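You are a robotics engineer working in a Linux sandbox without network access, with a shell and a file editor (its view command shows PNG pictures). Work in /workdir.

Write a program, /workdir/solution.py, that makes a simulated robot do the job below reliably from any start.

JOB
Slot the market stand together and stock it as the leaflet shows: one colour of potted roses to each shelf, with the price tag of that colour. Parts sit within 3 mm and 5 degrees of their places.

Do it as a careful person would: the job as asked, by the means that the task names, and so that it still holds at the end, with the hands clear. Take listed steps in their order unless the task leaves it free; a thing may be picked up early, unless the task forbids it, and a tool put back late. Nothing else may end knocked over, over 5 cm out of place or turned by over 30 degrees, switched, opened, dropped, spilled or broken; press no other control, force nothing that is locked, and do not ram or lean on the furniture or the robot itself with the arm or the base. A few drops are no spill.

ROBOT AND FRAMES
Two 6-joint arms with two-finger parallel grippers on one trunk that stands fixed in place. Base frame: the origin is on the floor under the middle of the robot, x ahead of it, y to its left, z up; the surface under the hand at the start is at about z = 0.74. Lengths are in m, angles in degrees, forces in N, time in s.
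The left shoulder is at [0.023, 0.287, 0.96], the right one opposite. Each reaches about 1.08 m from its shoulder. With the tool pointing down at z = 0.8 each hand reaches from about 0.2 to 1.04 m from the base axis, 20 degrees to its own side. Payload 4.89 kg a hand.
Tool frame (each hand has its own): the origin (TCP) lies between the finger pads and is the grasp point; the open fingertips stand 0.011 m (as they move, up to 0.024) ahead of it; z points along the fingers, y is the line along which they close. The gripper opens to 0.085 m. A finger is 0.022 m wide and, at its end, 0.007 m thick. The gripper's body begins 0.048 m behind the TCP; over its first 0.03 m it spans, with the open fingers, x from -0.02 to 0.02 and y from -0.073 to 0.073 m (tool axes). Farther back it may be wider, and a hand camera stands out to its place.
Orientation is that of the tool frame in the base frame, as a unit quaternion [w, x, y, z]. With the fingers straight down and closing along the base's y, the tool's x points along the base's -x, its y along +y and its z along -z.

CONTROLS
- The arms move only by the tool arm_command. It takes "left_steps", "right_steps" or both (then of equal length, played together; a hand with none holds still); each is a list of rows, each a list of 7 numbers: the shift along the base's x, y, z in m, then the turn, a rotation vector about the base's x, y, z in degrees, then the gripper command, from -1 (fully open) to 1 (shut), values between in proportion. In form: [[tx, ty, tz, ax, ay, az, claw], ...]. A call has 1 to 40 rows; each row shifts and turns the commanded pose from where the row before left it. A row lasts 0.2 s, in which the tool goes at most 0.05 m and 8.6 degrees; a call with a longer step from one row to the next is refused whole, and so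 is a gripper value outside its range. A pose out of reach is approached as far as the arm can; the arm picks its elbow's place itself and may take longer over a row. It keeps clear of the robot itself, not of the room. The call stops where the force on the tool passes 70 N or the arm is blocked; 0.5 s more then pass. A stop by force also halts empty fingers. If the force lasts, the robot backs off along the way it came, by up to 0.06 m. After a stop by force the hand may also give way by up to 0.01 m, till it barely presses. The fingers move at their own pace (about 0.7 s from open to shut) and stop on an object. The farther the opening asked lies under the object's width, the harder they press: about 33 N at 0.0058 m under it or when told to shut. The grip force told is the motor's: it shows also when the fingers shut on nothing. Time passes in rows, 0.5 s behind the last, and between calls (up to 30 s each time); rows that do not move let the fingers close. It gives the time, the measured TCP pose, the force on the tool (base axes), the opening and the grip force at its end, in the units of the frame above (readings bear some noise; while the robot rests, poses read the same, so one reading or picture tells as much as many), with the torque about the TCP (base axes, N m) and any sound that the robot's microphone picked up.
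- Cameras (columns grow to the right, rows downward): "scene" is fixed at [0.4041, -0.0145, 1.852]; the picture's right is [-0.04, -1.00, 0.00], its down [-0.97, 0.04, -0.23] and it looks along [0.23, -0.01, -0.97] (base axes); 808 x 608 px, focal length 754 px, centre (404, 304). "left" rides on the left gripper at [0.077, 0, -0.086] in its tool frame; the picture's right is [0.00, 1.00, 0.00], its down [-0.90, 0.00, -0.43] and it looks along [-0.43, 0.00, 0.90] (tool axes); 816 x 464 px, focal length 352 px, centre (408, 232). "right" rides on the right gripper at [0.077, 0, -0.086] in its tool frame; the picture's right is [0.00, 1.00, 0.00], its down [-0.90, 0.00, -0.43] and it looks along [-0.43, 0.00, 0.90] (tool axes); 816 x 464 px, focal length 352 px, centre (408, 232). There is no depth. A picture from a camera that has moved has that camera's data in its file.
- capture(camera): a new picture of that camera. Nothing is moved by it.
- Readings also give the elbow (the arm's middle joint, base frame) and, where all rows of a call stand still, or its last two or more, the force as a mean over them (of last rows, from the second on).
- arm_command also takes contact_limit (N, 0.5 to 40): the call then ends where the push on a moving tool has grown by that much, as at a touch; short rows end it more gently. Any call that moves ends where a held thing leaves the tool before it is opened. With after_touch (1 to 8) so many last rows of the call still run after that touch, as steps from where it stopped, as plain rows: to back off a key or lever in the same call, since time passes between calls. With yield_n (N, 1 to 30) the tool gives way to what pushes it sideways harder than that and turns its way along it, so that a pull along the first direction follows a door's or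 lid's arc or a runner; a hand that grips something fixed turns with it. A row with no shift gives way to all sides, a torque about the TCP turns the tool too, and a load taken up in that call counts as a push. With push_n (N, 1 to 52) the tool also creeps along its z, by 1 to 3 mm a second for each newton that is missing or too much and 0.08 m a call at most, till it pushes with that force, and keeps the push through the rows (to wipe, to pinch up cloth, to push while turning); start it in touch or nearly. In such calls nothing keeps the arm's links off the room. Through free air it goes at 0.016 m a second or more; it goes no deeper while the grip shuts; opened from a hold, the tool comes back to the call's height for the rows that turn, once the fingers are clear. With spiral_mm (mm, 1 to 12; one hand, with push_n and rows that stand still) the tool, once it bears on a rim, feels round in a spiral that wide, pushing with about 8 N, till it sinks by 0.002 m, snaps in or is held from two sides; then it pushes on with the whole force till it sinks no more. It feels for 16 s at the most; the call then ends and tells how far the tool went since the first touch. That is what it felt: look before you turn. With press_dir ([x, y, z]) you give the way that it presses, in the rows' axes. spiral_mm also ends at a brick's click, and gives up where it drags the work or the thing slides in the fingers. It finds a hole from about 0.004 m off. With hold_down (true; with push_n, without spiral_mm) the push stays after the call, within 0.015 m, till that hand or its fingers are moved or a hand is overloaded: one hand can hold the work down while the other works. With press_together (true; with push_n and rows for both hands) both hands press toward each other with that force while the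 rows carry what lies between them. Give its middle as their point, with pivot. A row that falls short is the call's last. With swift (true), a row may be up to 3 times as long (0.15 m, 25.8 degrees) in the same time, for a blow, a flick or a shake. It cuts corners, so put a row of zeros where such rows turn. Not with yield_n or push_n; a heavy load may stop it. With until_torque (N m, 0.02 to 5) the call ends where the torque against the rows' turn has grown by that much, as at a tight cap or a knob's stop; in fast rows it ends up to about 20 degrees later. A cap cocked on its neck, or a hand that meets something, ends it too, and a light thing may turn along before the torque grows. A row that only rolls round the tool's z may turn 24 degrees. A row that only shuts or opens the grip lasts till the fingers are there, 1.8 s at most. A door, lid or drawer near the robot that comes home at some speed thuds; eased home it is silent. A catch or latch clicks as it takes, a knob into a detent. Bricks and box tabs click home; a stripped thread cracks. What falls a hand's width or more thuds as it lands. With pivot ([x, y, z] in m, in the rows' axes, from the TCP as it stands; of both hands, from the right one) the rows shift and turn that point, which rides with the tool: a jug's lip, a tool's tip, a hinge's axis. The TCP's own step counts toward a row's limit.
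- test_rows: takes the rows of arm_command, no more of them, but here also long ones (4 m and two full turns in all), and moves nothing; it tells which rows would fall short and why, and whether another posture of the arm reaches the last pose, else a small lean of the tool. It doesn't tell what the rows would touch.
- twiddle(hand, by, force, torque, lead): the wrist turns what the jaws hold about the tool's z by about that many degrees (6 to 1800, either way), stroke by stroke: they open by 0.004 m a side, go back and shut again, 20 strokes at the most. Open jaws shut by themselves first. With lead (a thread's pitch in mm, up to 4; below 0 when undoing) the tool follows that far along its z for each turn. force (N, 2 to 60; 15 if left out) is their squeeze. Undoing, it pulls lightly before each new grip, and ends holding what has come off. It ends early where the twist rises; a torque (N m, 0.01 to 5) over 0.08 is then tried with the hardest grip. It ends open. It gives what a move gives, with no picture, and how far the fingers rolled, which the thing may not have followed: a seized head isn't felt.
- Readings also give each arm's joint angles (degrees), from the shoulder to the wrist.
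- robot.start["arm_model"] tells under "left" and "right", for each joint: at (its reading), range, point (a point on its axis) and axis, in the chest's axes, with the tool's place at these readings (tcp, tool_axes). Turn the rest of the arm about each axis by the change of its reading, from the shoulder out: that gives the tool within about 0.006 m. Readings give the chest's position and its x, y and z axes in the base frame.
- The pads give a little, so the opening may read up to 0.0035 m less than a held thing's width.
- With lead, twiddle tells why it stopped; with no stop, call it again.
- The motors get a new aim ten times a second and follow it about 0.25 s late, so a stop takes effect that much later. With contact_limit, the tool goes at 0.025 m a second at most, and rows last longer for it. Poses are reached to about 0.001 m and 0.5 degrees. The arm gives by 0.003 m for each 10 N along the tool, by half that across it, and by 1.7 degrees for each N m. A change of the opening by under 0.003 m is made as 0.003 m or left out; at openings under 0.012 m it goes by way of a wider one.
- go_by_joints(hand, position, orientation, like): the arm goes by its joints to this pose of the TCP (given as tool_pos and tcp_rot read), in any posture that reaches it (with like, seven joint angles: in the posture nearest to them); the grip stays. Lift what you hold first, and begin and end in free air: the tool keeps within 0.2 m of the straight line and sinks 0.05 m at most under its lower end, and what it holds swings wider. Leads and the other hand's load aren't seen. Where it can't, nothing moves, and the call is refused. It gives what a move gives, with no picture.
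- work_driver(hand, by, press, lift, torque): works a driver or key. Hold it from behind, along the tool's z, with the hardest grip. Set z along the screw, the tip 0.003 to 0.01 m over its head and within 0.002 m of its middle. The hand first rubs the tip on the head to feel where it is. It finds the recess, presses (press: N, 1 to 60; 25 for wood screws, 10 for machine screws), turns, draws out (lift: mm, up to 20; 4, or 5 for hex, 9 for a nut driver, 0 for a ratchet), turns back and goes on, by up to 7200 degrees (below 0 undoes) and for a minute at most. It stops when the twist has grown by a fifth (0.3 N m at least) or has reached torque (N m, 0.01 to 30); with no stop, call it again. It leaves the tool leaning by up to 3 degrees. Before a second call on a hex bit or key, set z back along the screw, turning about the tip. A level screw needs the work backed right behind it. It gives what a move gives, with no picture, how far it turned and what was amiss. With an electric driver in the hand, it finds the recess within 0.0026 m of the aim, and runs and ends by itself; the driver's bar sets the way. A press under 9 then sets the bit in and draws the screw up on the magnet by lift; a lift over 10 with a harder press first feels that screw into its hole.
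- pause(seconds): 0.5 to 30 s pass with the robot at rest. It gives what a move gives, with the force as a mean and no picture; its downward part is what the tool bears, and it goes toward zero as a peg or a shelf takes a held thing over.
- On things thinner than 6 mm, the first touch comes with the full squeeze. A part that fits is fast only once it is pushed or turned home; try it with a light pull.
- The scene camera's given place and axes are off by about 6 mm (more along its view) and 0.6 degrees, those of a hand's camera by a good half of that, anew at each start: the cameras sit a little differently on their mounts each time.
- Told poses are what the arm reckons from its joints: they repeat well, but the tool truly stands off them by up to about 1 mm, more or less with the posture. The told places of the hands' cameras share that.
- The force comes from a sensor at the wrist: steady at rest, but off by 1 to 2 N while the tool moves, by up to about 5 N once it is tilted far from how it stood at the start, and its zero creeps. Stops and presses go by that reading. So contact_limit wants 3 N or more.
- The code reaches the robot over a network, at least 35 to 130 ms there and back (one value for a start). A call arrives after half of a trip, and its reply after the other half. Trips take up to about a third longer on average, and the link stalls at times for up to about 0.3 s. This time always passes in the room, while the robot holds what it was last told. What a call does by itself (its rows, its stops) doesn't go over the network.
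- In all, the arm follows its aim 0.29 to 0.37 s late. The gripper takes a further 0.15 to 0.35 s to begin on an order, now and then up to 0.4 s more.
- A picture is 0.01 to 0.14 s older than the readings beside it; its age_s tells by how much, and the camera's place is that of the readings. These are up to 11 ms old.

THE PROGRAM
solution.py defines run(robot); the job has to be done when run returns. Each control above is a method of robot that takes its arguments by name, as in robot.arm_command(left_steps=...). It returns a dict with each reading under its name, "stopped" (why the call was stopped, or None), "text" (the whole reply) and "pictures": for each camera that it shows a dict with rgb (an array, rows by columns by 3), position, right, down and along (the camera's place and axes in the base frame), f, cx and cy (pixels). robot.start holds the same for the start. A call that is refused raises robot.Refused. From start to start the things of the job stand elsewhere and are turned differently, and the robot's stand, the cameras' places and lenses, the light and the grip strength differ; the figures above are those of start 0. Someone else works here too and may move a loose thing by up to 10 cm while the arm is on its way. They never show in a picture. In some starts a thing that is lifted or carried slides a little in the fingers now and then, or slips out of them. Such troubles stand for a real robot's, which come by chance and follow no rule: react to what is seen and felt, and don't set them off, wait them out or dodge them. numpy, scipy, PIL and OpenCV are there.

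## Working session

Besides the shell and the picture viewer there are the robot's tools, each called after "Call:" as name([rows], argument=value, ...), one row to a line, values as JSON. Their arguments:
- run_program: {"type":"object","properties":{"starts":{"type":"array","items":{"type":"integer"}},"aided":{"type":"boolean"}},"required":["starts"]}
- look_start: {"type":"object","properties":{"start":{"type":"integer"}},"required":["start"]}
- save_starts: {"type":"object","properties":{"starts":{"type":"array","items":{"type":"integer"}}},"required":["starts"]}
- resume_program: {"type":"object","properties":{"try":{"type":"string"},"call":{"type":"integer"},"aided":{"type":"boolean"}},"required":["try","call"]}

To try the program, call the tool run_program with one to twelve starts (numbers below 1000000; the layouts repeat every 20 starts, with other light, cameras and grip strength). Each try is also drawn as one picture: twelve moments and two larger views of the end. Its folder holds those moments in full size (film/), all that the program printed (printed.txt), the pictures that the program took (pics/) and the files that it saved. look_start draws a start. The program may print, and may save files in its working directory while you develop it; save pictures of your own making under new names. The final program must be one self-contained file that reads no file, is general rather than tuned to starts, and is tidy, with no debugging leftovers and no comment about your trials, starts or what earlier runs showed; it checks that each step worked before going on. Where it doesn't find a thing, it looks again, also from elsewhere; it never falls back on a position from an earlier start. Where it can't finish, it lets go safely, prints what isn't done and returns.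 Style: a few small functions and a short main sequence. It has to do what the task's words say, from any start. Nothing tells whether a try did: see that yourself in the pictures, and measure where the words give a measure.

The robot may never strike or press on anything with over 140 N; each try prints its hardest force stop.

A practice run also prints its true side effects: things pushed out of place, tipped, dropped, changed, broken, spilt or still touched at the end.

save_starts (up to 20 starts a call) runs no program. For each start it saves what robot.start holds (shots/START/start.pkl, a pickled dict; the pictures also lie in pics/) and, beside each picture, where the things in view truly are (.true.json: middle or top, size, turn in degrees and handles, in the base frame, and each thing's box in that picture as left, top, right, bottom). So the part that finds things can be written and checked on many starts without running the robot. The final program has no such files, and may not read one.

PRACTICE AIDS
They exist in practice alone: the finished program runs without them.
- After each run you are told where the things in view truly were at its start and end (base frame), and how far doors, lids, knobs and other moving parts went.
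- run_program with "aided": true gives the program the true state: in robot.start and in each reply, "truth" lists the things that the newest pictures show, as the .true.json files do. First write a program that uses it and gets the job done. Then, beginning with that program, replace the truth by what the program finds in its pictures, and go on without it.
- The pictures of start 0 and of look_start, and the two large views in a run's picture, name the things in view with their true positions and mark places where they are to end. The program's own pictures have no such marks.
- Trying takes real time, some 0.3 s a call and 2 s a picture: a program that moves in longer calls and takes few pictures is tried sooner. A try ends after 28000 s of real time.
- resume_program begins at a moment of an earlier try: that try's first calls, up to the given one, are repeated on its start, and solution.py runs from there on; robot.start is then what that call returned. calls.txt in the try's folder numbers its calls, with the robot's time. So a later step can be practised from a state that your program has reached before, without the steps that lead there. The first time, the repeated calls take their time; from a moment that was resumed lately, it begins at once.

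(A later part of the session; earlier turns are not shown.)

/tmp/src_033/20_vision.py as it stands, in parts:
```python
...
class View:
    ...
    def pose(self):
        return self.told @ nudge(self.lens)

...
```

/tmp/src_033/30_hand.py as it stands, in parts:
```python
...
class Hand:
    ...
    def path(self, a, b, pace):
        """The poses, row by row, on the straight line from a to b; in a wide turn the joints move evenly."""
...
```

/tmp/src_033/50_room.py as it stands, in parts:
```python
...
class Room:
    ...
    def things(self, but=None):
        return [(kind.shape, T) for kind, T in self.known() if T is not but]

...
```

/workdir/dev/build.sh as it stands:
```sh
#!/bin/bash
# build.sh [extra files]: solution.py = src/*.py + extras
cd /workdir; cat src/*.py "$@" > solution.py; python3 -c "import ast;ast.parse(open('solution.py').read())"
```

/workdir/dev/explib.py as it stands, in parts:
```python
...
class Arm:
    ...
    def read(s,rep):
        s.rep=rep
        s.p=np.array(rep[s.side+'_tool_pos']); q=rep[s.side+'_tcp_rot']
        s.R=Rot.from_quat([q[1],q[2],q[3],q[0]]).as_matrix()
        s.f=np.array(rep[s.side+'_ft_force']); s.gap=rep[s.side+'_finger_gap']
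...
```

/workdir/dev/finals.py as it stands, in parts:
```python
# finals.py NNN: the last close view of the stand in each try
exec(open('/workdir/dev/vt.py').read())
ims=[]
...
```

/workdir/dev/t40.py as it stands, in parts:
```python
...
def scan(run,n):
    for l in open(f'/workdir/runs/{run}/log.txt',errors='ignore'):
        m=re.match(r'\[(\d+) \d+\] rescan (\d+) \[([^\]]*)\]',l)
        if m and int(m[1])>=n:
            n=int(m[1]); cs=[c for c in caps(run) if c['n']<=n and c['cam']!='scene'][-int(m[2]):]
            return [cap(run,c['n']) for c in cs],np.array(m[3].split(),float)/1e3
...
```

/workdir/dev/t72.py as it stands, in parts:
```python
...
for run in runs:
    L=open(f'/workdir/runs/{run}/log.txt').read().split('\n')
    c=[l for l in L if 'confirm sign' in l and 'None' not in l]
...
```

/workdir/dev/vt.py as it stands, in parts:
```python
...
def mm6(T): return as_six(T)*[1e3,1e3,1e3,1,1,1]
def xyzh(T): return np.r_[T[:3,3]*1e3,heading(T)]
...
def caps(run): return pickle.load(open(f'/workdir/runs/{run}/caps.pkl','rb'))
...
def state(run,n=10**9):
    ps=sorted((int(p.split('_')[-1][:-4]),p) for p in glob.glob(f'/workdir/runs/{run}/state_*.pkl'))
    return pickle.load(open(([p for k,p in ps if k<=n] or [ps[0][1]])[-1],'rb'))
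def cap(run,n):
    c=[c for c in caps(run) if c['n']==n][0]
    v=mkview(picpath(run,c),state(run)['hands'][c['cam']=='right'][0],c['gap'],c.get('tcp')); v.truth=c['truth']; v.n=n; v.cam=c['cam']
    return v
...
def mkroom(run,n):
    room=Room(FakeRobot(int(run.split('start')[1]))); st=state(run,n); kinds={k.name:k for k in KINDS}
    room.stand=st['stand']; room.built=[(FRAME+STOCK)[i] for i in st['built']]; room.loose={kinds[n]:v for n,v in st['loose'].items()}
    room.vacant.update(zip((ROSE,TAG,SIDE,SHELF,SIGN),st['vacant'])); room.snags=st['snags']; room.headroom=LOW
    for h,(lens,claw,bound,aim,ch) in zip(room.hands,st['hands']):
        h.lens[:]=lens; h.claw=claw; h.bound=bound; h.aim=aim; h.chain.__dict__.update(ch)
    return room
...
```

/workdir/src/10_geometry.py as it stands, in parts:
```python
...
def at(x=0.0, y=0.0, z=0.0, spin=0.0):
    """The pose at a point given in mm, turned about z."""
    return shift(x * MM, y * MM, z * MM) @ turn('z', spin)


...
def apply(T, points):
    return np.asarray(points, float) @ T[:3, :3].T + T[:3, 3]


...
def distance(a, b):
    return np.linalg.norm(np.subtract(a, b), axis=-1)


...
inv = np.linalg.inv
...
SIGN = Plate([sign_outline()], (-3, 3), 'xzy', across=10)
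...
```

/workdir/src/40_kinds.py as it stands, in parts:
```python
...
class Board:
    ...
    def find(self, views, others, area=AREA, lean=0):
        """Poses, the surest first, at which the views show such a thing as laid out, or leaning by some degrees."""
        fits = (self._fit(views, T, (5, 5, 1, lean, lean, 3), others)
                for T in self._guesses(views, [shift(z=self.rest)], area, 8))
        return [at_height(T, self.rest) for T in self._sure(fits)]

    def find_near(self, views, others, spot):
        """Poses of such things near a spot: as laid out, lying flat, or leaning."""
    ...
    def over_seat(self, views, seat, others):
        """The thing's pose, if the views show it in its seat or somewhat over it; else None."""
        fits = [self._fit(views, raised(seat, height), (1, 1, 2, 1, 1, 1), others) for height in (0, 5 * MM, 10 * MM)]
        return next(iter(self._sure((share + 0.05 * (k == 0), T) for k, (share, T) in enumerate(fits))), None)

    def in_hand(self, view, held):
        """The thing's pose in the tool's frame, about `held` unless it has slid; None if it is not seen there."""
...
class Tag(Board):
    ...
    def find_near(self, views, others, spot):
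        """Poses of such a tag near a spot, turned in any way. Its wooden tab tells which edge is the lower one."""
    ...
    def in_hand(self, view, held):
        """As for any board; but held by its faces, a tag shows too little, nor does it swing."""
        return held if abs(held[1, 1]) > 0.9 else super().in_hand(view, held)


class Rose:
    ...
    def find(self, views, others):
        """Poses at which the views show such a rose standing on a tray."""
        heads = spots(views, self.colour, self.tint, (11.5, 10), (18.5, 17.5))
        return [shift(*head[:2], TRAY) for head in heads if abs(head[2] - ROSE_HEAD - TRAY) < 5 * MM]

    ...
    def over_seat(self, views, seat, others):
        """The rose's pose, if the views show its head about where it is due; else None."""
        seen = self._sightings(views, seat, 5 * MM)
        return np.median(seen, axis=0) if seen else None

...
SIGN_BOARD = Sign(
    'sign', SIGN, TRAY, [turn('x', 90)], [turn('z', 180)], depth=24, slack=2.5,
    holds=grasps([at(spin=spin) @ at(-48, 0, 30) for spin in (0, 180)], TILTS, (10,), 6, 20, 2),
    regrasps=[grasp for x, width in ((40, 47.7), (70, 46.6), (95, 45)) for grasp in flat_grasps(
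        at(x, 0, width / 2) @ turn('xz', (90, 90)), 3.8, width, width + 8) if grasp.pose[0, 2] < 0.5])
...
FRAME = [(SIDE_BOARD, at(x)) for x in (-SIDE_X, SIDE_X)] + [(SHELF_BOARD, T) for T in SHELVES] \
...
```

View /workdir/dev/v.png

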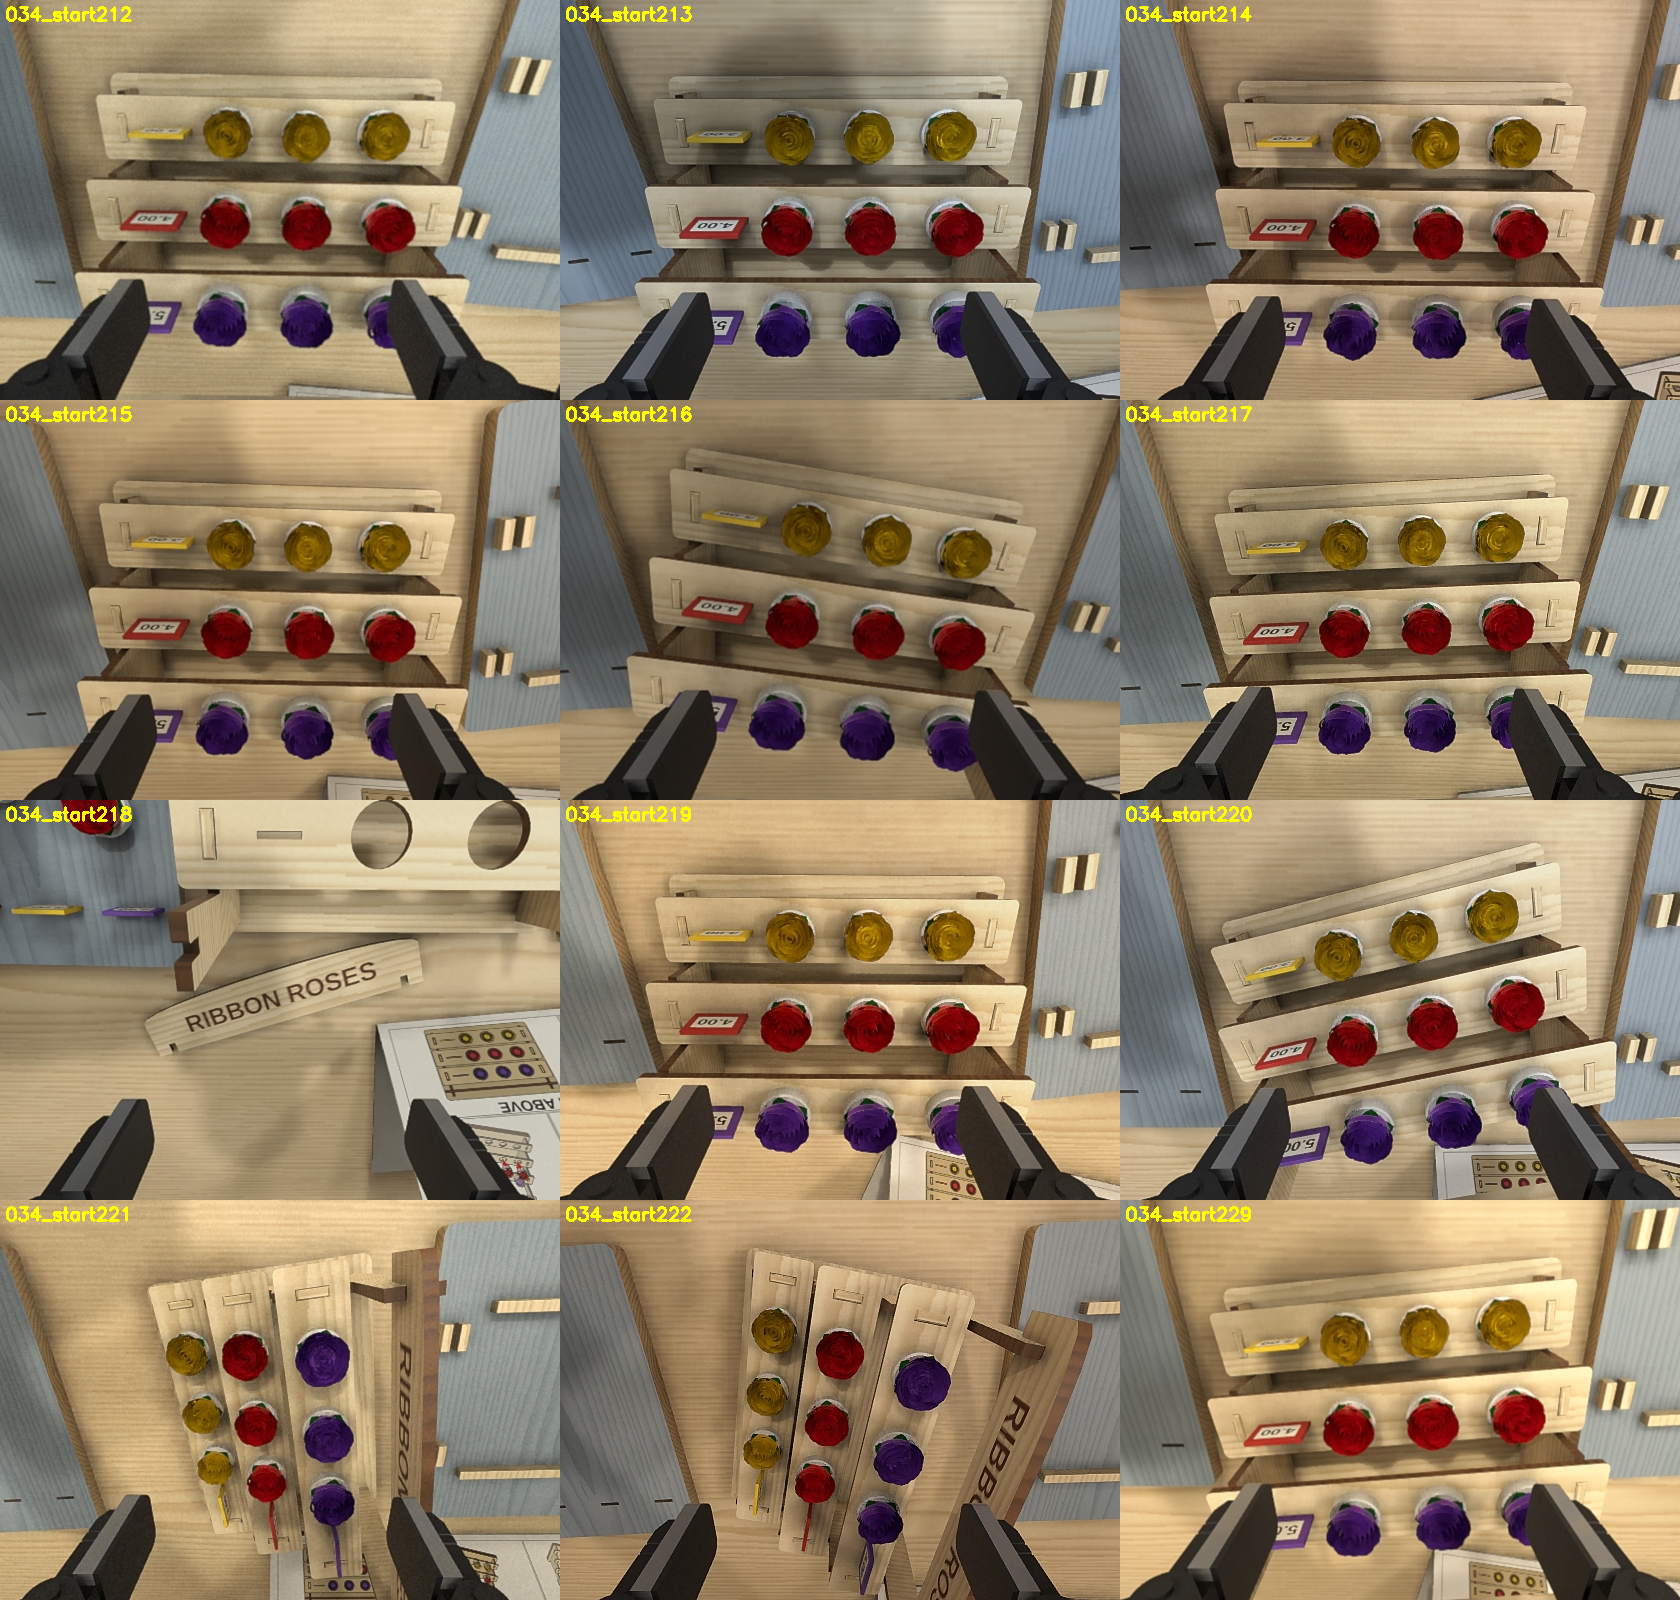

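```bash
cd /workdir && cat > dev/t78.py <<'E'
# sign regression against the logged values: in_hand, over_seat
exec(open('/workdir/dev/vt.py').read())
import re
runs=[os.path.basename(r) for b in ('021','022','023','025','033') for r in sorted(glob.glob(f'/workdir/runs/{b}_*'))]
num=lambda l:int(l[1:].split()[0]); vec=lambda l:np.array([float(x) for x in re.findall(r'\[([^\[\]]*)\]',l)[1].split()])
H=[];O=[]
for run in runs:
    L=open(f'/workdir/runs/{run}/log.txt').read().split('\n')
    c=[l for l in L if 'confirm sign' in l and 'None' not in l]; h=[l for l in L if 'in_hand sign' in l]; o=[l for l in L if 'over_seat sign' in l and 'None' not in l]
    if not c or run in('022_start60','022_start66'): continue
    guess=state(run,num(c[0]))['loose']['sign'][0]; v=cap(run,num(c[0]))
    G,tw=min(((g,tw) for g in SIGN_BOARD.grasps for tw in SIGN_BOARD.twins),key=lambda p:np.abs(mm6(inv(v.tool)@guess@p[1]@p[0].pose@at(z=-60))).max())
    if h and num(h[0])-num(c[0])<=5 and 'None' not in h[0]:
        T=SIGN_BOARD.in_hand(cap(run,num(h[0])),inv(G.pose)); H.append(mm6(G.pose@T))
        if np.abs(H[-1]).max()>1: print(run,'H',H[-1],vec(h[0]))
    if o:
        room=mkroom(run,num(o[-1])+3); w=cap(run,num(o[-1])); seat=room.stand@FRAME[5][1]
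        T=SIGN_BOARD.over_seat([w],seat,[t for t in room.things() if t[0] is not SIGN]); O.append(1e3*distance(apply(T,SIGN.points),apply(seat,SIGN.points)).max())
print(len(H),np.std(H,0),np.abs(H).max(0)); print(np.sort(O))
E
cat > dev/t79.py <<'E'
# fallen signs: find_near now against what was logged
exec(open('/workdir/dev/vt.py').read())
num=lambda l:int(l[1:].split()[0])
for run in [os.path.basename(r) for r in sorted(glob.glob('/workdir/runs/033_*'))]:
    L=open(f'/workdir/runs/{run}/log.txt').read().split('\n')
    k=[i for i,l in enumerate(L) if '===== sign' in l][0]
    r=[l for l in L[k:] if '] rescan' in l][:1]; rec=[l for l in L[k:] if 'RECOVER' in l][:1]
    if not r or not any('FORCED' in l for l in L): continue
    cnt=int(r[0].split()[3]); cs=[c for c in caps(run) if c['n']<=num(r[0])][-cnt:]
    room=mkroom(run,num(rec[0])); views=[cap(run,c['n']) for c in cs]
    spot=np.array([float(x) for x in r[0].split('[')[2].split(']')[0].split()])/1e3
    t=time.time(); T=next(SIGN_BOARD.find_near(views,[t for t in room.things() if t[0] is not SIGN],spot),None)
    print(run,None if T is None else (xyzh(T).round(),round(np.degrees(np.arccos(T[2,2])))),'%.0fs'%(time.time()-t),'|',r[0].split()[7] if len(r[0].split())>7 else '',r[0][r[0].find("'sign': "):][:60] if "'sign': " in r[0] else 'none',flush=True)
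E
(timeout 570 python dev/t78.py > /tmp/a0 2>&1 & timeout 570 python dev/t79.py > /tmp/a1 2>&1; wait); cat /tmp/a0 /tmp/a1
```

```text
022_start42 H [ 1.08  0.23  0.03 -0.   -0.03 -0.1 ] [-1.   0.2 -0.   0.  -0.   0.1]
022_start63 H [-0.59  0.1  -2.62  0.04  1.63  0.01] [ 1.7  0.1  2.9 -0.   1.6 -0. ]
023_start76 H [-1.05 -0.58 -0.52  0.21  0.07  0.03] [ 0.3 -0.4  0.1 -0.2  0.   0. ]
30 [0.49 0.24 0.5  0.06 0.3  0.08] [1.08 0.58 2.62 0.21 1.63 0.24]
[0.15 0.28 0.33 0.35 0.36 0.39 0.43 0.46 0.48 0.49 0.5  0.51 0.56 0.57 0.57 0.62 0.64 0.65 0.69 0.7  0.71 0.74 0.78 0.81 0.89 0.97 0.99 1.03 1.03 1.14 1.19 1.19 1.2
 1.22 1.37 1.51 2.83]
033_start1008 (array([ 677.,  234.,  758., -179.]), 0) 4s | 5s 'sign': [[677, 234, 758, -179]]} LACKS []
033_start1010 (array([661., 269., 758.,  -4.]), 0) 4s | 15s 'sign': [[661, 269, 758, -4]]} LACKS []
033_start1032 None 64s | 1087.] none
033_start1035 (array([732., 159., 761., -24.]), 78) 20s | 24s 'sign': [[732, 159, 761, -24, 'TILT 78']]} LACKS []
033_start1037 (array([621., 175., 758., 177.]), 0) 3s | 11s 'sign': [[621, 175, 758, 177]]} LACKS []
033_start1044 (array([613.,  99., 774.,   1.]), 141) 81s | 234s 'sign': [[641, 12, 743, -172, 'TILT 75']]} LACKS []
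033_start1066 (array([844.,  54., 801., -18.]), 90) 59s | 1026.] 'sign': [[844, 54, 801, -18, 'TILT 90']]} LACKS []
033_start1074 (array([ 664.,  190.,  773., -171.]), 90) 24s | 62s 'sign': [[664, 190, 773, -171, 'TILT 90']]} LACKS []
033_start1079 (array([497.,  43., 743., -81.]), 90) 25s | 44s 'sign': [[497, 43, 743, -81, 'TILT 90']]} LACKS []
033_start1089 (array([ 663.,  111.,  758., -177.]), 0) 3s | 15s 'sign': [[663, 111, 758, -177]]} LACKS []
033_start209 (array([649., -90., 791.,  94.]), 97) 16s | 117s none
```

```bash
cd /workdir && dev/build.sh && rm -rf /tmp/src_037 && cp -r src /tmp/src_037 && cp solution.py dev/solution_037.py && grep -c "trace\|_RESUME\|pickle" solution.py
```

```text
0
```

Call:
run_program(starts=[300,301,302,303,304,305,306,307,308,309,310,318], aided=false)

```text
start 300: the program ran to its end; ended at 560 s after 285 calls; force stops 0; side effects: none; picture: runs/037_start300/film.png
truly, at the start (base frame, m): stand foot middle [0.692, -0.017, 0.749], turned -77.0 degrees; stepped side middle [0.681, -0.396, 0.837], turned -90.0 degrees; stepped side middle [0.681, -0.441, 0.837], turned -90.0 degrees; stand shelf middle [0.658, 0.406, 0.773], turned 5.0 degrees; potted rose middle [0.637, -0.283, 0.782], turned -90.0 degrees; potted rose middle [0.569, -0.22, 0.782], turned -90.0 degrees; potted rose middle [0.695, -0.359, 0.782], turned -25.0 degrees; price tag middle [0.786, -0.288, 0.767], turned -90.0 degrees; stand shelf middle [0.664, 0.333, 0.773], turned 5.0 degrees; potted rose middle [0.569, -0.344, 0.782], turned -90.0 degrees; potted rose middle [0.823, -0.432, 0.782], turned -74.0 degrees; potted rose middle [0.705, -0.283, 0.782], turned -90.0 degrees; price tag middle [0.786, -0.35, 0.767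], turned -90.0 degrees; stand shelf middle [0.67, 0.261, 0.773], turned 5.0 degrees; potted rose middle [0.637, -0.221, 0.782], turned -90.0 degrees; potted rose middle [0.54, -0.273, 0.782], turned 35.0 degrees
truly, at the end (base frame, m): stand foot middle [0.692, -0.017, 0.749], turned -77.0 degrees; stepped side middle [0.718, -0.124, 0.837], turned -77.0 degrees; stepped side middle [0.668, 0.091, 0.837], turned -77.0 degrees; stand shelf middle [0.631, -0.031, 0.787], turned -77.0 degrees; potted rose middle [0.627, -0.01, 0.796], turned -94.0 degrees; potted rose middle [0.639, -0.061, 0.796], turned -95.0 degrees; potted rose middle [0.615, 0.041, 0.796], turned -30.0 degrees; price tag middle [0.649, -0.107, 0.799], turned -77.0 degrees; stand shelf middle [0.729, -0.008, 0.859], turned -77.0 degrees; potted rose middle [0.675, 0.001, 0.832], turned -94.0 degrees; potted rose middle [0.664, 0.052, 0.832], turned -78.0 degrees; potted rose middle [0.688, -0.051, 0.832], turned -94.0 degrees; price tag middle [0.698, -0.096, 0.835], turned -77.0 degrees; stand shelf middle [0.68, -0.02, 0.823], turned -77.0 degrees; potted rose middle [0.724, 0.012, 0.868], turned -77.0 degrees; potted rose middle [0.736, -0.04, 0.868], turned 29.0 degrees

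start 301: the program ran to its end; ended at 599 s after 294 calls; force stops 0; side effects: none; picture: runs/037_start301/film.png
truly, at the start (base frame, m): stand foot middle [0.746, 0.061, 0.749], turned -172.0 degrees; stepped side middle [0.767, -0.357, 0.837], turned -86.0 degrees; stepped side middle [0.771, -0.402, 0.837], turned -86.0 degrees; stand shelf middle [0.725, 0.435, 0.773], turned 2.0 degrees; potted rose middle [0.714, -0.248, 0.782], turned -86.0 degrees; potted rose middle [0.773, -0.305, 0.782], turned -63.0 degrees; potted rose middle [0.898, -0.397, 0.782], turned 49.0 degrees; price tag middle [0.863, -0.242, 0.767], turned -86.0 degrees; stand shelf middle [0.728, 0.362, 0.773], turned 2.0 degrees; potted rose middle [0.71, -0.197, 0.782], turned -18.0 degrees; potted rose middle [0.763, -0.188, 0.782], turned -169.0 degrees; potted rose middle [0.63, -0.375, 0.782], turned 70.0 degrees; price tag middle [0.868, -0.304, 0.767], turned -86.0 degrees; stand shelf middle [0.731, 0.289, 0.773], turned 2.0 degrees; potted rose middle [0.652, -0.176, 0.782], turned -55.0 degrees; potted rose middle [0.617, -0.254, 0.782], turned -118.0 degrees
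truly, at the end (base frame, m): stand foot middle [0.746, 0.061, 0.749], turned -172.0 degrees; stepped side middle [0.637, 0.046, 0.837], turned 8.0 degrees; stepped side middle [0.855, 0.078, 0.837], turned 8.0 degrees; stand shelf middle [0.755, 0.0, 0.787], turned 8.0 degrees; potted rose middle [0.787, 0.005, 0.796], turned -77.0 degrees; potted rose middle [0.734, -0.002, 0.796], turned -53.0 degrees; potted rose middle [0.682, -0.01, 0.796], turned 58.0 degrees; price tag middle [0.832, 0.011, 0.799], turned 8.0 degrees; stand shelf middle [0.748, 0.049, 0.823], turned 8.0 degrees; potted rose middle [0.674, 0.039, 0.832], turned -9.0 degrees; potted rose middle [0.727, 0.046, 0.832], turned -124.0 degrees; potted rose middle [0.78, 0.054, 0.832], turned 80.0 degrees; price tag middle [0.825, 0.06, 0.835], turned 8.0 degrees; stand shelf middle [0.74, 0.099, 0.859], turned 8.0 degrees; potted rose middle [0.719, 0.096, 0.868], turned -66.0 degrees; potted rose middle [0.772, 0.102, 0.868], turned -113.0 degrees

start 302: the program ran to its end; ended at 649 s after 302 calls; force stops 0; side effects: none; picture: runs/037_start302/film.png
truly, at the start (base frame, m): stand foot middle [0.693, 0.082, 0.749], turned -11.0 degrees; stepped side middle [0.711, -0.291, 0.837], turned -86.0 degrees; stepped side middle [0.714, -0.336, 0.837], turned -86.0 degrees; stand shelf middle [0.676, 0.478, 0.773], turned 2.0 degrees; potted rose middle [0.658, -0.181, 0.782], turned -86.0 degrees; potted rose middle [0.51, -0.333, 0.756], turned 89.0 degrees; potted rose middle [0.993, -0.285, 0.764], turned -19.0 degrees; price tag middle [0.807, -0.176, 0.767], turned -86.0 degrees; stand shelf middle [0.678, 0.405, 0.773], turned 2.0 degrees; potted rose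 middle [0.561, -0.257, 0.782], turned -1.0 degrees; potted rose middle [0.581, -0.13, 0.782], turned 173.0 degrees; potted rose middle [0.709, -0.125, 0.782], turned -158.0 degrees; price tag middle [0.811, -0.238, 0.767], turned -86.0 degrees; stand shelf middle [0.681, 0.332, 0.773], turned 2.0 degrees; potted rose middle [0.653, -0.119, 0.782], turned -86.0 degrees; potted rose middle [0.59, -0.186, 0.782], turned -86.0 degrees
truly, at the end (base frame, m): stand foot middle [0.693, 0.082, 0.749], turned -11.0 degrees; stepped side middle [0.585, 0.103, 0.837], turned -11.0 degrees; stepped side middle [0.801, 0.062, 0.837], turned -11.0 degrees; stand shelf middle [0.681, 0.02, 0.787], turned -11.0 degrees; potted rose middle [0.713, 0.014, 0.796], turned -79.0 degrees; potted rose middle [0.608, 0.034, 0.796], turned 23.0 degrees; potted rose middle [0.661, 0.024, 0.796], turned 3.0 degrees; price tag middle [0.758, 0.006, 0.799], turned -10.0 degrees; stand shelf middle [0.69, 0.07, 0.823], turned -11.0 degrees; potted rose middle [0.618, 0.083, 0.832], turned 4.0 degrees; potted rose middle [0.67, 0.074, 0.832], turned -179.0 degrees; potted rose middle [0.722, 0.064, 0.832], turned -152.0 degrees; price tag middle [0.767, 0.056, 0.835], turned -11.0 degrees; stand shelf middle [0.7, 0.119, 0.859], turned -11.0 degrees; potted rose middle [0.627, 0.132, 0.868], turned -62.0 degrees; potted rose middle [0.732, 0.113, 0.868], turned -79.0 degrees

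start 303: the program ran to its end; ended at 553 s after 287 calls; force stops 0; side effects: none; picture: runs/037_start303/film.png
truly, at the start (base frame, m): stand foot middle [0.759, -0.069, 0.749], turned -82.0 degrees; stepped side middle [0.732, -0.446, 0.837], turned -83.0 degrees; stepped side middle [0.737, -0.491, 0.837], turned -83.0 degrees; stand shelf middle [0.721, 0.326, 0.773], turned 2.0 degrees; potted rose middle [0.674, -0.339, 0.782], turned -83.0 degrees; potted rose middle [0.599, -0.286, 0.782], turned -83.0 degrees; potted rose middle [0.699, -0.283, 0.782], turned -1.0 degrees; price tag middle [0.823, -0.327, 0.767], turned -83.0 degrees; stand shelf middle [0.724, 0.253, 0.773], turned 2.0 degrees; potted rose middle [0.58, -0.421, 0.782], turned 166.0 degrees; potted rose middle [0.588, -0.482, 0.782], turned 98.0 degrees; potted rose middle [0.742, -0.332, 0.782], turned -83.0 degrees; price tag middle [0.83, -0.389, 0.767], turned -83.0 degrees; stand shelf middle [0.727, 0.18, 0.773], turned 2.0 degrees; potted rose middle [0.752, -0.265, 0.782], turned 73.0 degrees; potted rose middle [0.576, -0.349, 0.782], turned -161.0 degrees
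truly, at the end (base frame, m): stand foot middle [0.759, -0.069, 0.749], turned -82.0 degrees; stepped side middle [0.745, 0.04, 0.837], turned -82.0 degrees; stepped side middle [0.775, -0.178, 0.837], turned -82.0 degrees; stand shelf middle [0.697, -0.077, 0.787], turned -82.0 degrees; potted rose middle [0.688, -0.004, 0.796], turned -71.0 degrees; potted rose middle [0.701, -0.109, 0.796], turned -71.0 degrees; potted rose middle [0.695, -0.056, 0.796], turned -10.0 degrees; price tag middle [0.708, -0.155, 0.799], turned -82.0 degrees; stand shelf middle [0.797, -0.064, 0.859], turned -82.0 degrees; potted rose middle [0.744, -0.05, 0.832], turned 177.0 degrees; potted rose middle [0.737, 0.003, 0.832], turned 109.0 degrees; potted rose middle [0.751, -0.102, 0.832], turned -72.0 degrees; price tag middle [0.758, -0.148, 0.835], turned -82.0 degrees; stand shelf middle [0.747, -0.071, 0.823], turned -82.0 degrees; potted rose middle [0.786, 0.01, 0.868], turned 42.0 degrees; potted rose middle [0.801, -0.095, 0.868], turned -155.0 degrees

start 304: the program ran to its end; ended at 620 s after 312 calls; force stops 0; side effects: none; picture: runs/037_start304/film.png
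truly, at the start (base frame, m): stand foot middle [0.644, -0.039, 0.749], turned 5.0 degrees; stepped side middle [0.654, -0.454, 0.837], turned -87.0 degrees; stepped side middle [0.657, -0.499, 0.837], turned -87.0 degrees; stand shelf middle [0.614, 0.326, 0.773], turned 0.0 degrees; potted rose middle [0.623, -0.409, 0.782], turned 63.0 degrees; potted rose middle [0.459, -0.331, 0.756], turned -87.0 degrees; potted rose middle [0.689, -0.371, 0.782], turned -7.0 degrees; price tag middle [0.752, -0.34, 0.767], turned -87.0 degrees; stand shelf middle [0.614, 0.253, 0.773], turned 0.0 degrees; potted rose middle [0.543, -0.286, 0.782], turned 55.0 degrees; potted rose middle [0.667, -0.278, 0.782], turned -87.0 degrees; potted rose middle [0.521, -0.448, 0.782], turned 143.0 degrees; price tag middle [0.755, -0.402, 0.767], turned -87.0 degrees; stand shelf middle [0.615, 0.18, 0.773], turned 0.0 degrees; potted rose middle [0.599, -0.282, 0.782], turned -87.0 degrees; potted rose middle [0.598, -0.351, 0.782], turned 36.0 degrees
truly, at the end (base frame, m): stand foot middle [0.644, -0.039, 0.749], turned 5.0 degrees; stepped side middle [0.534, -0.047, 0.837], turned 5.0 degrees; stepped side middle [0.754, -0.029, 0.837], turned 5.0 degrees; stand shelf middle [0.641, -0.001, 0.859], turned 5.0 degrees; potted rose middle [0.681, -0.097, 0.796], turned 65.0 degrees; potted rose middle [0.576, -0.107, 0.796], turned -74.0 degrees; potted rose middle [0.629, -0.102, 0.796], turned -6.0 degrees; price tag middle [0.727, -0.094, 0.799], turned 5.0 degrees; stand shelf middle [0.645, -0.051, 0.823], turned 5.0 degrees; potted rose middle [0.624, -0.052, 0.832], turned 61.0 degrees; potted rose middle [0.677, -0.048, 0.832], turned -80.0 degrees; potted rose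 middle [0.572, -0.056, 0.832], turned 152.0 degrees; price tag middle [0.723, -0.044, 0.835], turned 5.0 degrees; stand shelf middle [0.649, -0.101, 0.787], turned 5.0 degrees; potted rose middle [0.567, -0.007, 0.868], turned -119.0 degrees; potted rose middle [0.673, 0.002, 0.868], turned 38.0 degrees

start 305: the program ran to its end; ended at 628 s after 314 calls; force stops 0; side effects: none; picture: runs/037_start305/film.png
truly, at the start (base frame, m): stand foot middle [0.702, -0.032, 0.749], turned -91.0 degrees; stepped side middle [0.667, -0.384, 0.837], turned -91.0 degrees; stepped side middle [0.666, -0.429, 0.837], turned -91.0 degrees; stand shelf middle [0.683, 0.384, 0.773], turned -4.0 degrees; potted rose middle [0.796, -0.406, 0.782], turned 55.0 degrees; potted rose middle [0.557, -0.207, 0.782], turned -91.0 degrees; potted rose middle [0.691, -0.333, 0.782], turned -91.0 degrees; price tag middle [0.773, -0.277, 0.767], turned -91.0 degrees; stand shelf middle [0.678, 0.311, 0.773], turned -4.0 degrees; potted rose middle [0.521, -0.342, 0.782], turned 76.0 degrees; potted rose middle [0.693, -0.209, 0.782], turned -91.0 degrees; potted rose middle [0.692, -0.271, 0.782], turned -91.0 degrees; price tag middle [0.772, -0.339, 0.767], turned -91.0 degrees; stand shelf middle [0.673, 0.238, 0.773], turned -4.0 degrees; potted rose middle [0.542, -0.426, 0.782], turned 70.0 degrees; potted rose middle [0.556, -0.269, 0.782], turned -91.0 degrees
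truly, at the end (base frame, m): stand foot middle [0.702, -0.032, 0.749], turned -91.0 degrees; stepped side middle [0.704, 0.078, 0.837], turned -91.0 degrees; stepped side middle [0.701, -0.142, 0.837], turned -91.0 degrees; stand shelf middle [0.74, -0.033, 0.859], turned -91.0 degrees; potted rose middle [0.641, 0.042, 0.796], turned 55.0 degrees; potted rose middle [0.639, -0.064, 0.796], turned -93.0 degrees; potted rose middle [0.64, -0.011, 0.796], turned -92.0 degrees; price tag middle [0.639, -0.109, 0.799], turned -90.0 degrees; stand shelf middle [0.64, -0.031, 0.787], turned -91.0 degrees; potted rose middle [0.691, -0.011, 0.832], turned 78.0 degrees; potted rose middle [0.691, 0.041, 0.832], turned -147.0 degrees; potted rose middle [0.689, -0.064, 0.832], turned -92.0 degrees; price tag middle [0.689, -0.111, 0.835], turned -91.0 degrees; stand shelf middle [0.69, -0.032, 0.823], turned -91.0 degrees; potted rose middle [0.742, 0.041, 0.868], turned 70.0 degrees; potted rose middle [0.74, -0.012, 0.868], turned -92.0 degrees

start 306: the program ran to its end; ended at 633 s after 306 calls; force stops 0; side effects: none; picture: runs/037_start306/film.png
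truly, at the start (base frame, m): stand foot middle [0.672, -0.022, 0.749], turned -84.0 degrees; stepped side middle [0.635, -0.404, 0.837], turned -85.0 degrees; stepped side middle [0.639, -0.449, 0.837], turned -85.0 degrees; stand shelf middle [0.615, 0.404, 0.773], turned 5.0 degrees; potted rose middle [0.514, -0.448, 0.782], turned -77.0 degrees; potted rose middle [0.586, -0.285, 0.782], turned 90.0 degrees; potted rose middle [0.769, -0.417, 0.782], turned 116.0 degrees; price tag middle [0.729, -0.287, 0.767], turned -85.0 degrees; stand shelf middle [0.621, 0.331, 0.773], turned 5.0 degrees; potted rose middle [0.509, -0.398, 0.782], turned -80.0 degrees; potted rose middle [0.642, -0.228, 0.782], turned -85.0 degrees; potted rose middle [0.648, -0.29, 0.782], turned -85.0 degrees; price tag middle [0.734, -0.349, 0.767], turned -85.0 degrees; stand shelf middle [0.627, 0.259, 0.773], turned 5.0 degrees; potted rose middle [0.574, -0.234, 0.782], turned -85.0 degrees; potted rose middle [0.477, -0.273, 0.782], turned 178.0 degrees
truly, at the end (base frame, m): stand foot middle [0.672, -0.022, 0.749], turned -84.0 degrees; stepped side middle [0.685, -0.131, 0.837], turned -84.0 degrees; stepped side middle [0.663, 0.088, 0.837], turned -84.0 degrees; stand shelf middle [0.71, -0.018, 0.859], turned -84.0 degrees; potted rose middle [0.604, 0.045, 0.796], turned -73.0 degrees; potted rose middle [0.614, -0.06, 0.796], turned 95.0 degrees; potted rose middle [0.608, -0.007, 0.796], turned 124.0 degrees; price tag middle [0.619, -0.106, 0.799], turned -85.0 degrees; stand shelf middle [0.661, -0.023, 0.823], turned -84.0 degrees; potted rose middle [0.653, 0.05, 0.832], turned -38.0 degrees; potted rose middle [0.659, -0.003, 0.832], turned -77.0 degrees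; potted rose middle [0.664, -0.055, 0.832], turned -77.0 degrees; price tag middle [0.669, -0.101, 0.835], turned -84.0 degrees; stand shelf middle [0.611, -0.028, 0.787], turned -84.0 degrees; potted rose middle [0.703, 0.055, 0.868], turned -45.0 degrees; potted rose middle [0.714, -0.05, 0.868], turned -178.0 degrees

start 307: the program ran to its end; ended at 635 s after 291 calls; force stops 0; side effects: none; picture: runs/037_start307/film.png
truly, at the start (base frame, m): stand foot middle [0.649, -0.011, 0.749], turned -84.0 degrees; stepped side middle [0.668, -0.388, 0.837], turned -89.0 degrees; stepped side middle [0.669, -0.433, 0.837], turned -89.0 degrees; stand shelf middle [0.641, 0.388, 0.773], turned -4.0 degrees; potted rose middle [0.615, -0.306, 0.782], turned -14.0 degrees; potted rose middle [0.543, -0.23, 0.782], turned 1.0 degrees; potted rose middle [0.803, -0.441, 0.782], turned -7.0 degrees; price tag middle [0.77, -0.278, 0.767], turned -89.0 degrees; stand shelf middle [0.636, 0.316, 0.773], turned -4.0 degrees; potted rose middle [0.694, -0.342, 0.782], turned 173.0 degrees; potted rose middle [0.687, -0.213, 0.782], turned -89.0 degrees; potted rose middle [0.671, -0.28, 0.782], turned 94.0 degrees; price tag middle [0.771, -0.34, 0.767], turned -89.0 degrees; stand shelf middle [0.63, 0.243, 0.773], turned -4.0 degrees; potted rose middle [0.619, -0.214, 0.782], turned -89.0 degrees; potted rose middle [0.553, -0.278, 0.782], turned -89.0 degrees
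truly, at the end (base frame, m): stand foot middle [0.649, -0.011, 0.749], turned -84.0 degrees; stepped side middle [0.662, -0.12, 0.837], turned -84.0 degrees; stepped side middle [0.638, 0.099, 0.837], turned -84.0 degrees; stand shelf middle [0.587, -0.018, 0.787], turned -84.0 degrees; potted rose middle [0.585, 0.003, 0.796], turned -4.0 degrees; potted rose middle [0.591, -0.05, 0.796], turned 7.0 degrees; potted rose middle [0.58, 0.055, 0.796], turned -4.0 degrees; price tag middle [0.596, -0.096, 0.799], turned -84.0 degrees; stand shelf middle [0.637, -0.012, 0.823], turned -84.0 degrees; potted rose middle [0.629, 0.061, 0.832], turned 176.0 degrees; potted rose middle [0.64, -0.044, 0.832], turned -82.0 degrees; potted rose middle [0.635, 0.009, 0.832], turned 101.0 degrees; price tag middle [0.646, -0.089, 0.835], turned -84.0 degrees; stand shelf middle [0.687, -0.007, 0.859], turned -84.0 degrees; potted rose middle [0.691, -0.039, 0.868], turned -82.0 degrees; potted rose middle [0.678, 0.067, 0.868], turned -49.0 degrees

start 308: the program ran to its end; ended at 603 s after 299 calls; force stops 0; side effects: none; picture: runs/037_start308/film.png
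truly, at the start (base frame, m): stand foot middle [0.706, 0.061, 0.749], turned 180.0 degrees; stepped side middle [0.675, -0.336, 0.837], turned -90.0 degrees; stepped side middle [0.675, -0.381, 0.837], turned -90.0 degrees; stand shelf middle [0.674, 0.448, 0.773], turned 1.0 degrees; potted rose middle [0.63, -0.223, 0.782], turned -90.0 degrees; potted rose middle [0.542, -0.148, 0.782], turned -125.0 degrees; potted rose middle [0.799, -0.363, 0.782], turned -88.0 degrees; price tag middle [0.779, -0.228, 0.767], turned -90.0 degrees; stand shelf middle [0.675, 0.375, 0.773], turned 1.0 degrees; potted rose middle [0.577, -0.302, 0.782], turned -87.0 degrees; potted rose middle [0.698, -0.161, 0.782], turned -90.0 degrees; potted rose middle [0.698, -0.223, 0.782], turned -90.0 degrees; price tag middle [0.779, -0.29, 0.767], turned -90.0 degrees; stand shelf middle [0.677, 0.302, 0.773], turned 1.0 degrees; potted rose middle [0.611, -0.164, 0.782], turned 2.0 degrees; potted rose middle [0.536, -0.231, 0.782], turned 58.0 degrees
truly, at the end (base frame, m): stand foot middle [0.706, 0.061, 0.749], turned 180.0 degrees; stepped side middle [0.816, 0.061, 0.837], turned 0.0 degrees; stepped side middle [0.596, 0.062, 0.837], turned 0.0 degrees; stand shelf middle [0.706, -0.002, 0.787], turned 0.0 degrees; potted rose middle [0.633, -0.001, 0.796], turned -90.0 degrees; potted rose middle [0.738, -0.002, 0.796], turned -124.0 degrees; potted rose middle [0.685, -0.001, 0.796], turned -87.0 degrees; price tag middle [0.784, -0.002, 0.799], turned 0.0 degrees; stand shelf middle [0.707, 0.098, 0.859], turned 0.0 degrees; potted rose middle [0.633, 0.049, 0.832], turned -84.0 degrees; potted rose middle [0.739, 0.049, 0.832], turned -90.0 degrees; potted rose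 middle [0.686, 0.049, 0.832], turned -90.0 degrees; price tag middle [0.784, 0.048, 0.835], turned -1.0 degrees; stand shelf middle [0.707, 0.049, 0.823], turned 0.0 degrees; potted rose middle [0.739, 0.098, 0.868], turned 3.0 degrees; potted rose middle [0.686, 0.098, 0.868], turned 56.0 degrees
red rose: it is not where it was

start 309: the program ran to its end; ended at 586 s after 297 calls; force stops 0; side effects: none; picture: runs/037_start309/film.png
truly, at the start (base frame, m): stand foot middle [0.733, -0.066, 0.749], turned -85.0 degrees; stepped side middle [0.676, -0.445, 0.837], turned -90.0 degrees; stepped side middle [0.676, -0.49, 0.837], turned -90.0 degrees; stand shelf middle [0.657, 0.325, 0.773], turned 3.0 degrees; potted rose middle [0.631, -0.332, 0.782], turned -90.0 degrees; potted rose middle [0.55, -0.287, 0.782], turned -71.0 degrees; potted rose middle [0.699, -0.394, 0.782], turned -90.0 degrees; price tag middle [0.78, -0.337, 0.767], turned -90.0 degrees; stand shelf middle [0.661, 0.252, 0.773], turned 3.0 degrees; potted rose middle [0.57, -0.352, 0.782], turned -92.0 degrees; potted rose middle [0.701, -0.256, 0.782], turned -11.0 degrees; potted rose middle [0.699, -0.332, 0.782], turned -90.0 degrees; price tag middle [0.78, -0.399, 0.767], turned -90.0 degrees; stand shelf middle [0.665, 0.179, 0.773], turned 3.0 degrees; potted rose middle [0.631, -0.27, 0.782], turned -90.0 degrees; potted rose middle [0.535, -0.489, 0.782], turned 138.0 degrees
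truly, at the end (base frame, m): stand foot middle [0.733, -0.066, 0.749], turned -85.0 degrees; stepped side middle [0.725, 0.044, 0.837], turned -85.0 degrees; stepped side middle [0.744, -0.176, 0.837], turned -85.0 degrees; stand shelf middle [0.672, -0.072, 0.787], turned -85.0 degrees; potted rose middle [0.675, -0.104, 0.796], turned -85.0 degrees; potted rose middle [0.671, -0.051, 0.796], turned -67.0 degrees; potted rose middle [0.666, 0.002, 0.796], turned -85.0 degrees; price tag middle [0.678, -0.149, 0.799], turned -85.0 degrees; stand shelf middle [0.771, -0.063, 0.859], turned -85.0 degrees; potted rose middle [0.72, -0.046, 0.832], turned -88.0 degrees; potted rose middle [0.715, 0.006, 0.832], turned -27.0 degrees; potted rose middle [0.724, -0.099, 0.832], turned -85.0 degrees; price tag middle [0.728, -0.145, 0.835], turned -85.0 degrees; stand shelf middle [0.721, -0.067, 0.823], turned -85.0 degrees; potted rose middle [0.774, -0.095, 0.868], turned -85.0 degrees; potted rose middle [0.766, 0.011, 0.868], turned 144.0 degrees

start 310: the program ran to its end; ended at 569 s after 289 calls; force stops 0; side effects: none; picture: runs/037_start310/film.png
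truly, at the start (base frame, m): stand foot middle [0.691, 0.082, 0.749], turned -88.0 degrees; stepped side middle [0.708, -0.3, 0.837], turned -83.0 degrees; stepped side middle [0.713, -0.345, 0.837], turned -83.0 degrees; stand shelf middle [0.677, 0.483, 0.773], turned -4.0 degrees; potted rose middle [0.66, -0.234, 0.782], turned 54.0 degrees; potted rose middle [0.551, -0.194, 0.782], turned -118.0 degrees; potted rose middle [0.739, -0.224, 0.782], turned -63.0 degrees; price tag middle [0.799, -0.181, 0.767], turned -83.0 degrees; stand shelf middle [0.673, 0.41, 0.773], turned -4.0 degrees; potted rose middle [0.59, -0.263, 0.782], turned -83.0 degrees; potted rose middle [0.718, -0.172, 0.782], turned -65.0 degrees; potted rose middle [0.567, -0.338, 0.782], turned 114.0 degrees; price tag middle [0.806, -0.242, 0.767], turned -83.0 degrees; stand shelf middle [0.668, 0.337, 0.773], turned -4.0 degrees; potted rose middle [0.56, -0.131, 0.782], turned -59.0 degrees; potted rose middle [0.602, -0.182, 0.782], turned 8.0 degrees
truly, at the end (base frame, m): stand foot middle [0.691, 0.082, 0.749], turned -88.0 degrees; stepped side middle [0.688, 0.192, 0.837], turned -88.0 degrees; stepped side middle [0.695, -0.028, 0.837], turned -88.0 degrees; stand shelf middle [0.628, 0.08, 0.787], turned -88.0 degrees; potted rose middle [0.629, 0.101, 0.796], turned 58.0 degrees; potted rose middle [0.627, 0.154, 0.796], turned -119.0 degrees; potted rose middle [0.629, 0.048, 0.796], turned -59.0 degrees; price tag middle [0.631, 0.002, 0.799], turned -88.0 degrees; stand shelf middle [0.728, 0.083, 0.859], turned -88.0 degrees; potted rose middle [0.678, 0.103, 0.832], turned -78.0 degrees; potted rose middle [0.676, 0.156, 0.832], turned -47.0 degrees; potted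 rose middle [0.679, 0.05, 0.832], turned 117.0 degrees; price tag middle [0.681, 0.004, 0.835], turned -89.0 degrees; stand shelf middle [0.678, 0.082, 0.823], turned -88.0 degrees; potted rose middle [0.727, 0.104, 0.868], turned -54.0 degrees; potted rose middle [0.725, 0.157, 0.868], turned 14.0 degrees

start 318: the program ran to its end; ended at 667 s after 318 calls; force stops 0; side effects: none; picture: runs/037_start318/film.png
truly, at the start (base frame, m): stand foot middle [0.765, -0.125, 0.749], turned -90.0 degrees; stepped side middle [0.74, -0.475, 0.837], turned -91.0 degrees; stepped side middle [0.739, -0.52, 0.837], turned -91.0 degrees; stand shelf middle [0.732, 0.27, 0.773], turned -3.0 degrees; potted rose middle [0.707, -0.352, 0.782], turned -171.0 degrees; potted rose middle [0.595, -0.42, 0.782], turned -66.0 degrees; potted rose middle [0.764, -0.425, 0.782], turned -91.0 degrees; price tag middle [0.846, -0.369, 0.767], turned -91.0 degrees; stand shelf middle [0.729, 0.197, 0.773], turned -3.0 degrees; potted rose middle [0.764, -0.378, 0.782], turned 78.0 degrees; potted rose middle [0.784, -0.314, 0.782], turned -55.0 degrees; potted rose middle [0.7, -0.288, 0.782], turned 88.0 degrees; price tag middle [0.844, -0.431, 0.767], turned -91.0 degrees; stand shelf middle [0.725, 0.124, 0.773], turned -3.0 degrees; potted rose middle [0.924, -0.553, 0.756], turned 86.0 degrees; potted rose middle [0.629, -0.36, 0.782], turned -91.0 degrees
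truly, at the end (base frame, m): stand foot middle [0.765, -0.125, 0.749], turned -90.0 degrees; stepped side middle [0.766, -0.235, 0.837], turned -90.0 degrees; stepped side middle [0.766, -0.015, 0.837], turned -90.0 degrees; stand shelf middle [0.753, -0.125, 0.823], turned -90.0 degrees; potted rose middle [0.703, -0.156, 0.796], turned -169.0 degrees; potted rose middle [0.704, -0.104, 0.796], turned -65.0 degrees; potted rose middle [0.704, -0.051, 0.796], turned -91.0 degrees; price tag middle [0.703, -0.203, 0.799], turned -90.0 degrees; stand shelf middle [0.803, -0.125, 0.859], turned -90.0 degrees; potted rose middle [0.753, -0.104, 0.832], turned 132.0 degrees; potted rose middle [0.753, -0.157, 0.832], turned -1.0 degrees; potted rose middle [0.753, -0.05, 0.832], turned 34.0 degrees; price tag middle [0.753, -0.203, 0.835], turned -91.0 degrees; stand shelf middle [0.703, -0.125, 0.787], turned -90.0 degrees; potted rose middle [0.804, -0.051, 0.868], turned 127.0 degrees; potted rose middle [0.802, -0.156, 0.868], turned -101.0 degrees
```

```bash
cd /workdir && cmp solution.py dev/solution_037.py && echo same && cat dev/finals.py && python dev/finals.py 037 && ls
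```

```text
same
# finals.py NNN: the last close view of the stand in each try
exec(open('/workdir/dev/vt.py').read())
ims=[]
for r in sorted(glob.glob(f'/workdir/runs/{sys.argv[1]}_*')):
    run=os.path.basename(r); ps=[p for p in allpics(run) if 'scene' not in p]
    im=util.load(ps[-int(sys.argv[2]) if len(sys.argv)>2 else -5])['rgb'][:400,130:690].copy()
    ims.append(label(im,run))
show(ims,3)
dev
old
pics
runs
shots
solution.py
src
start0
```

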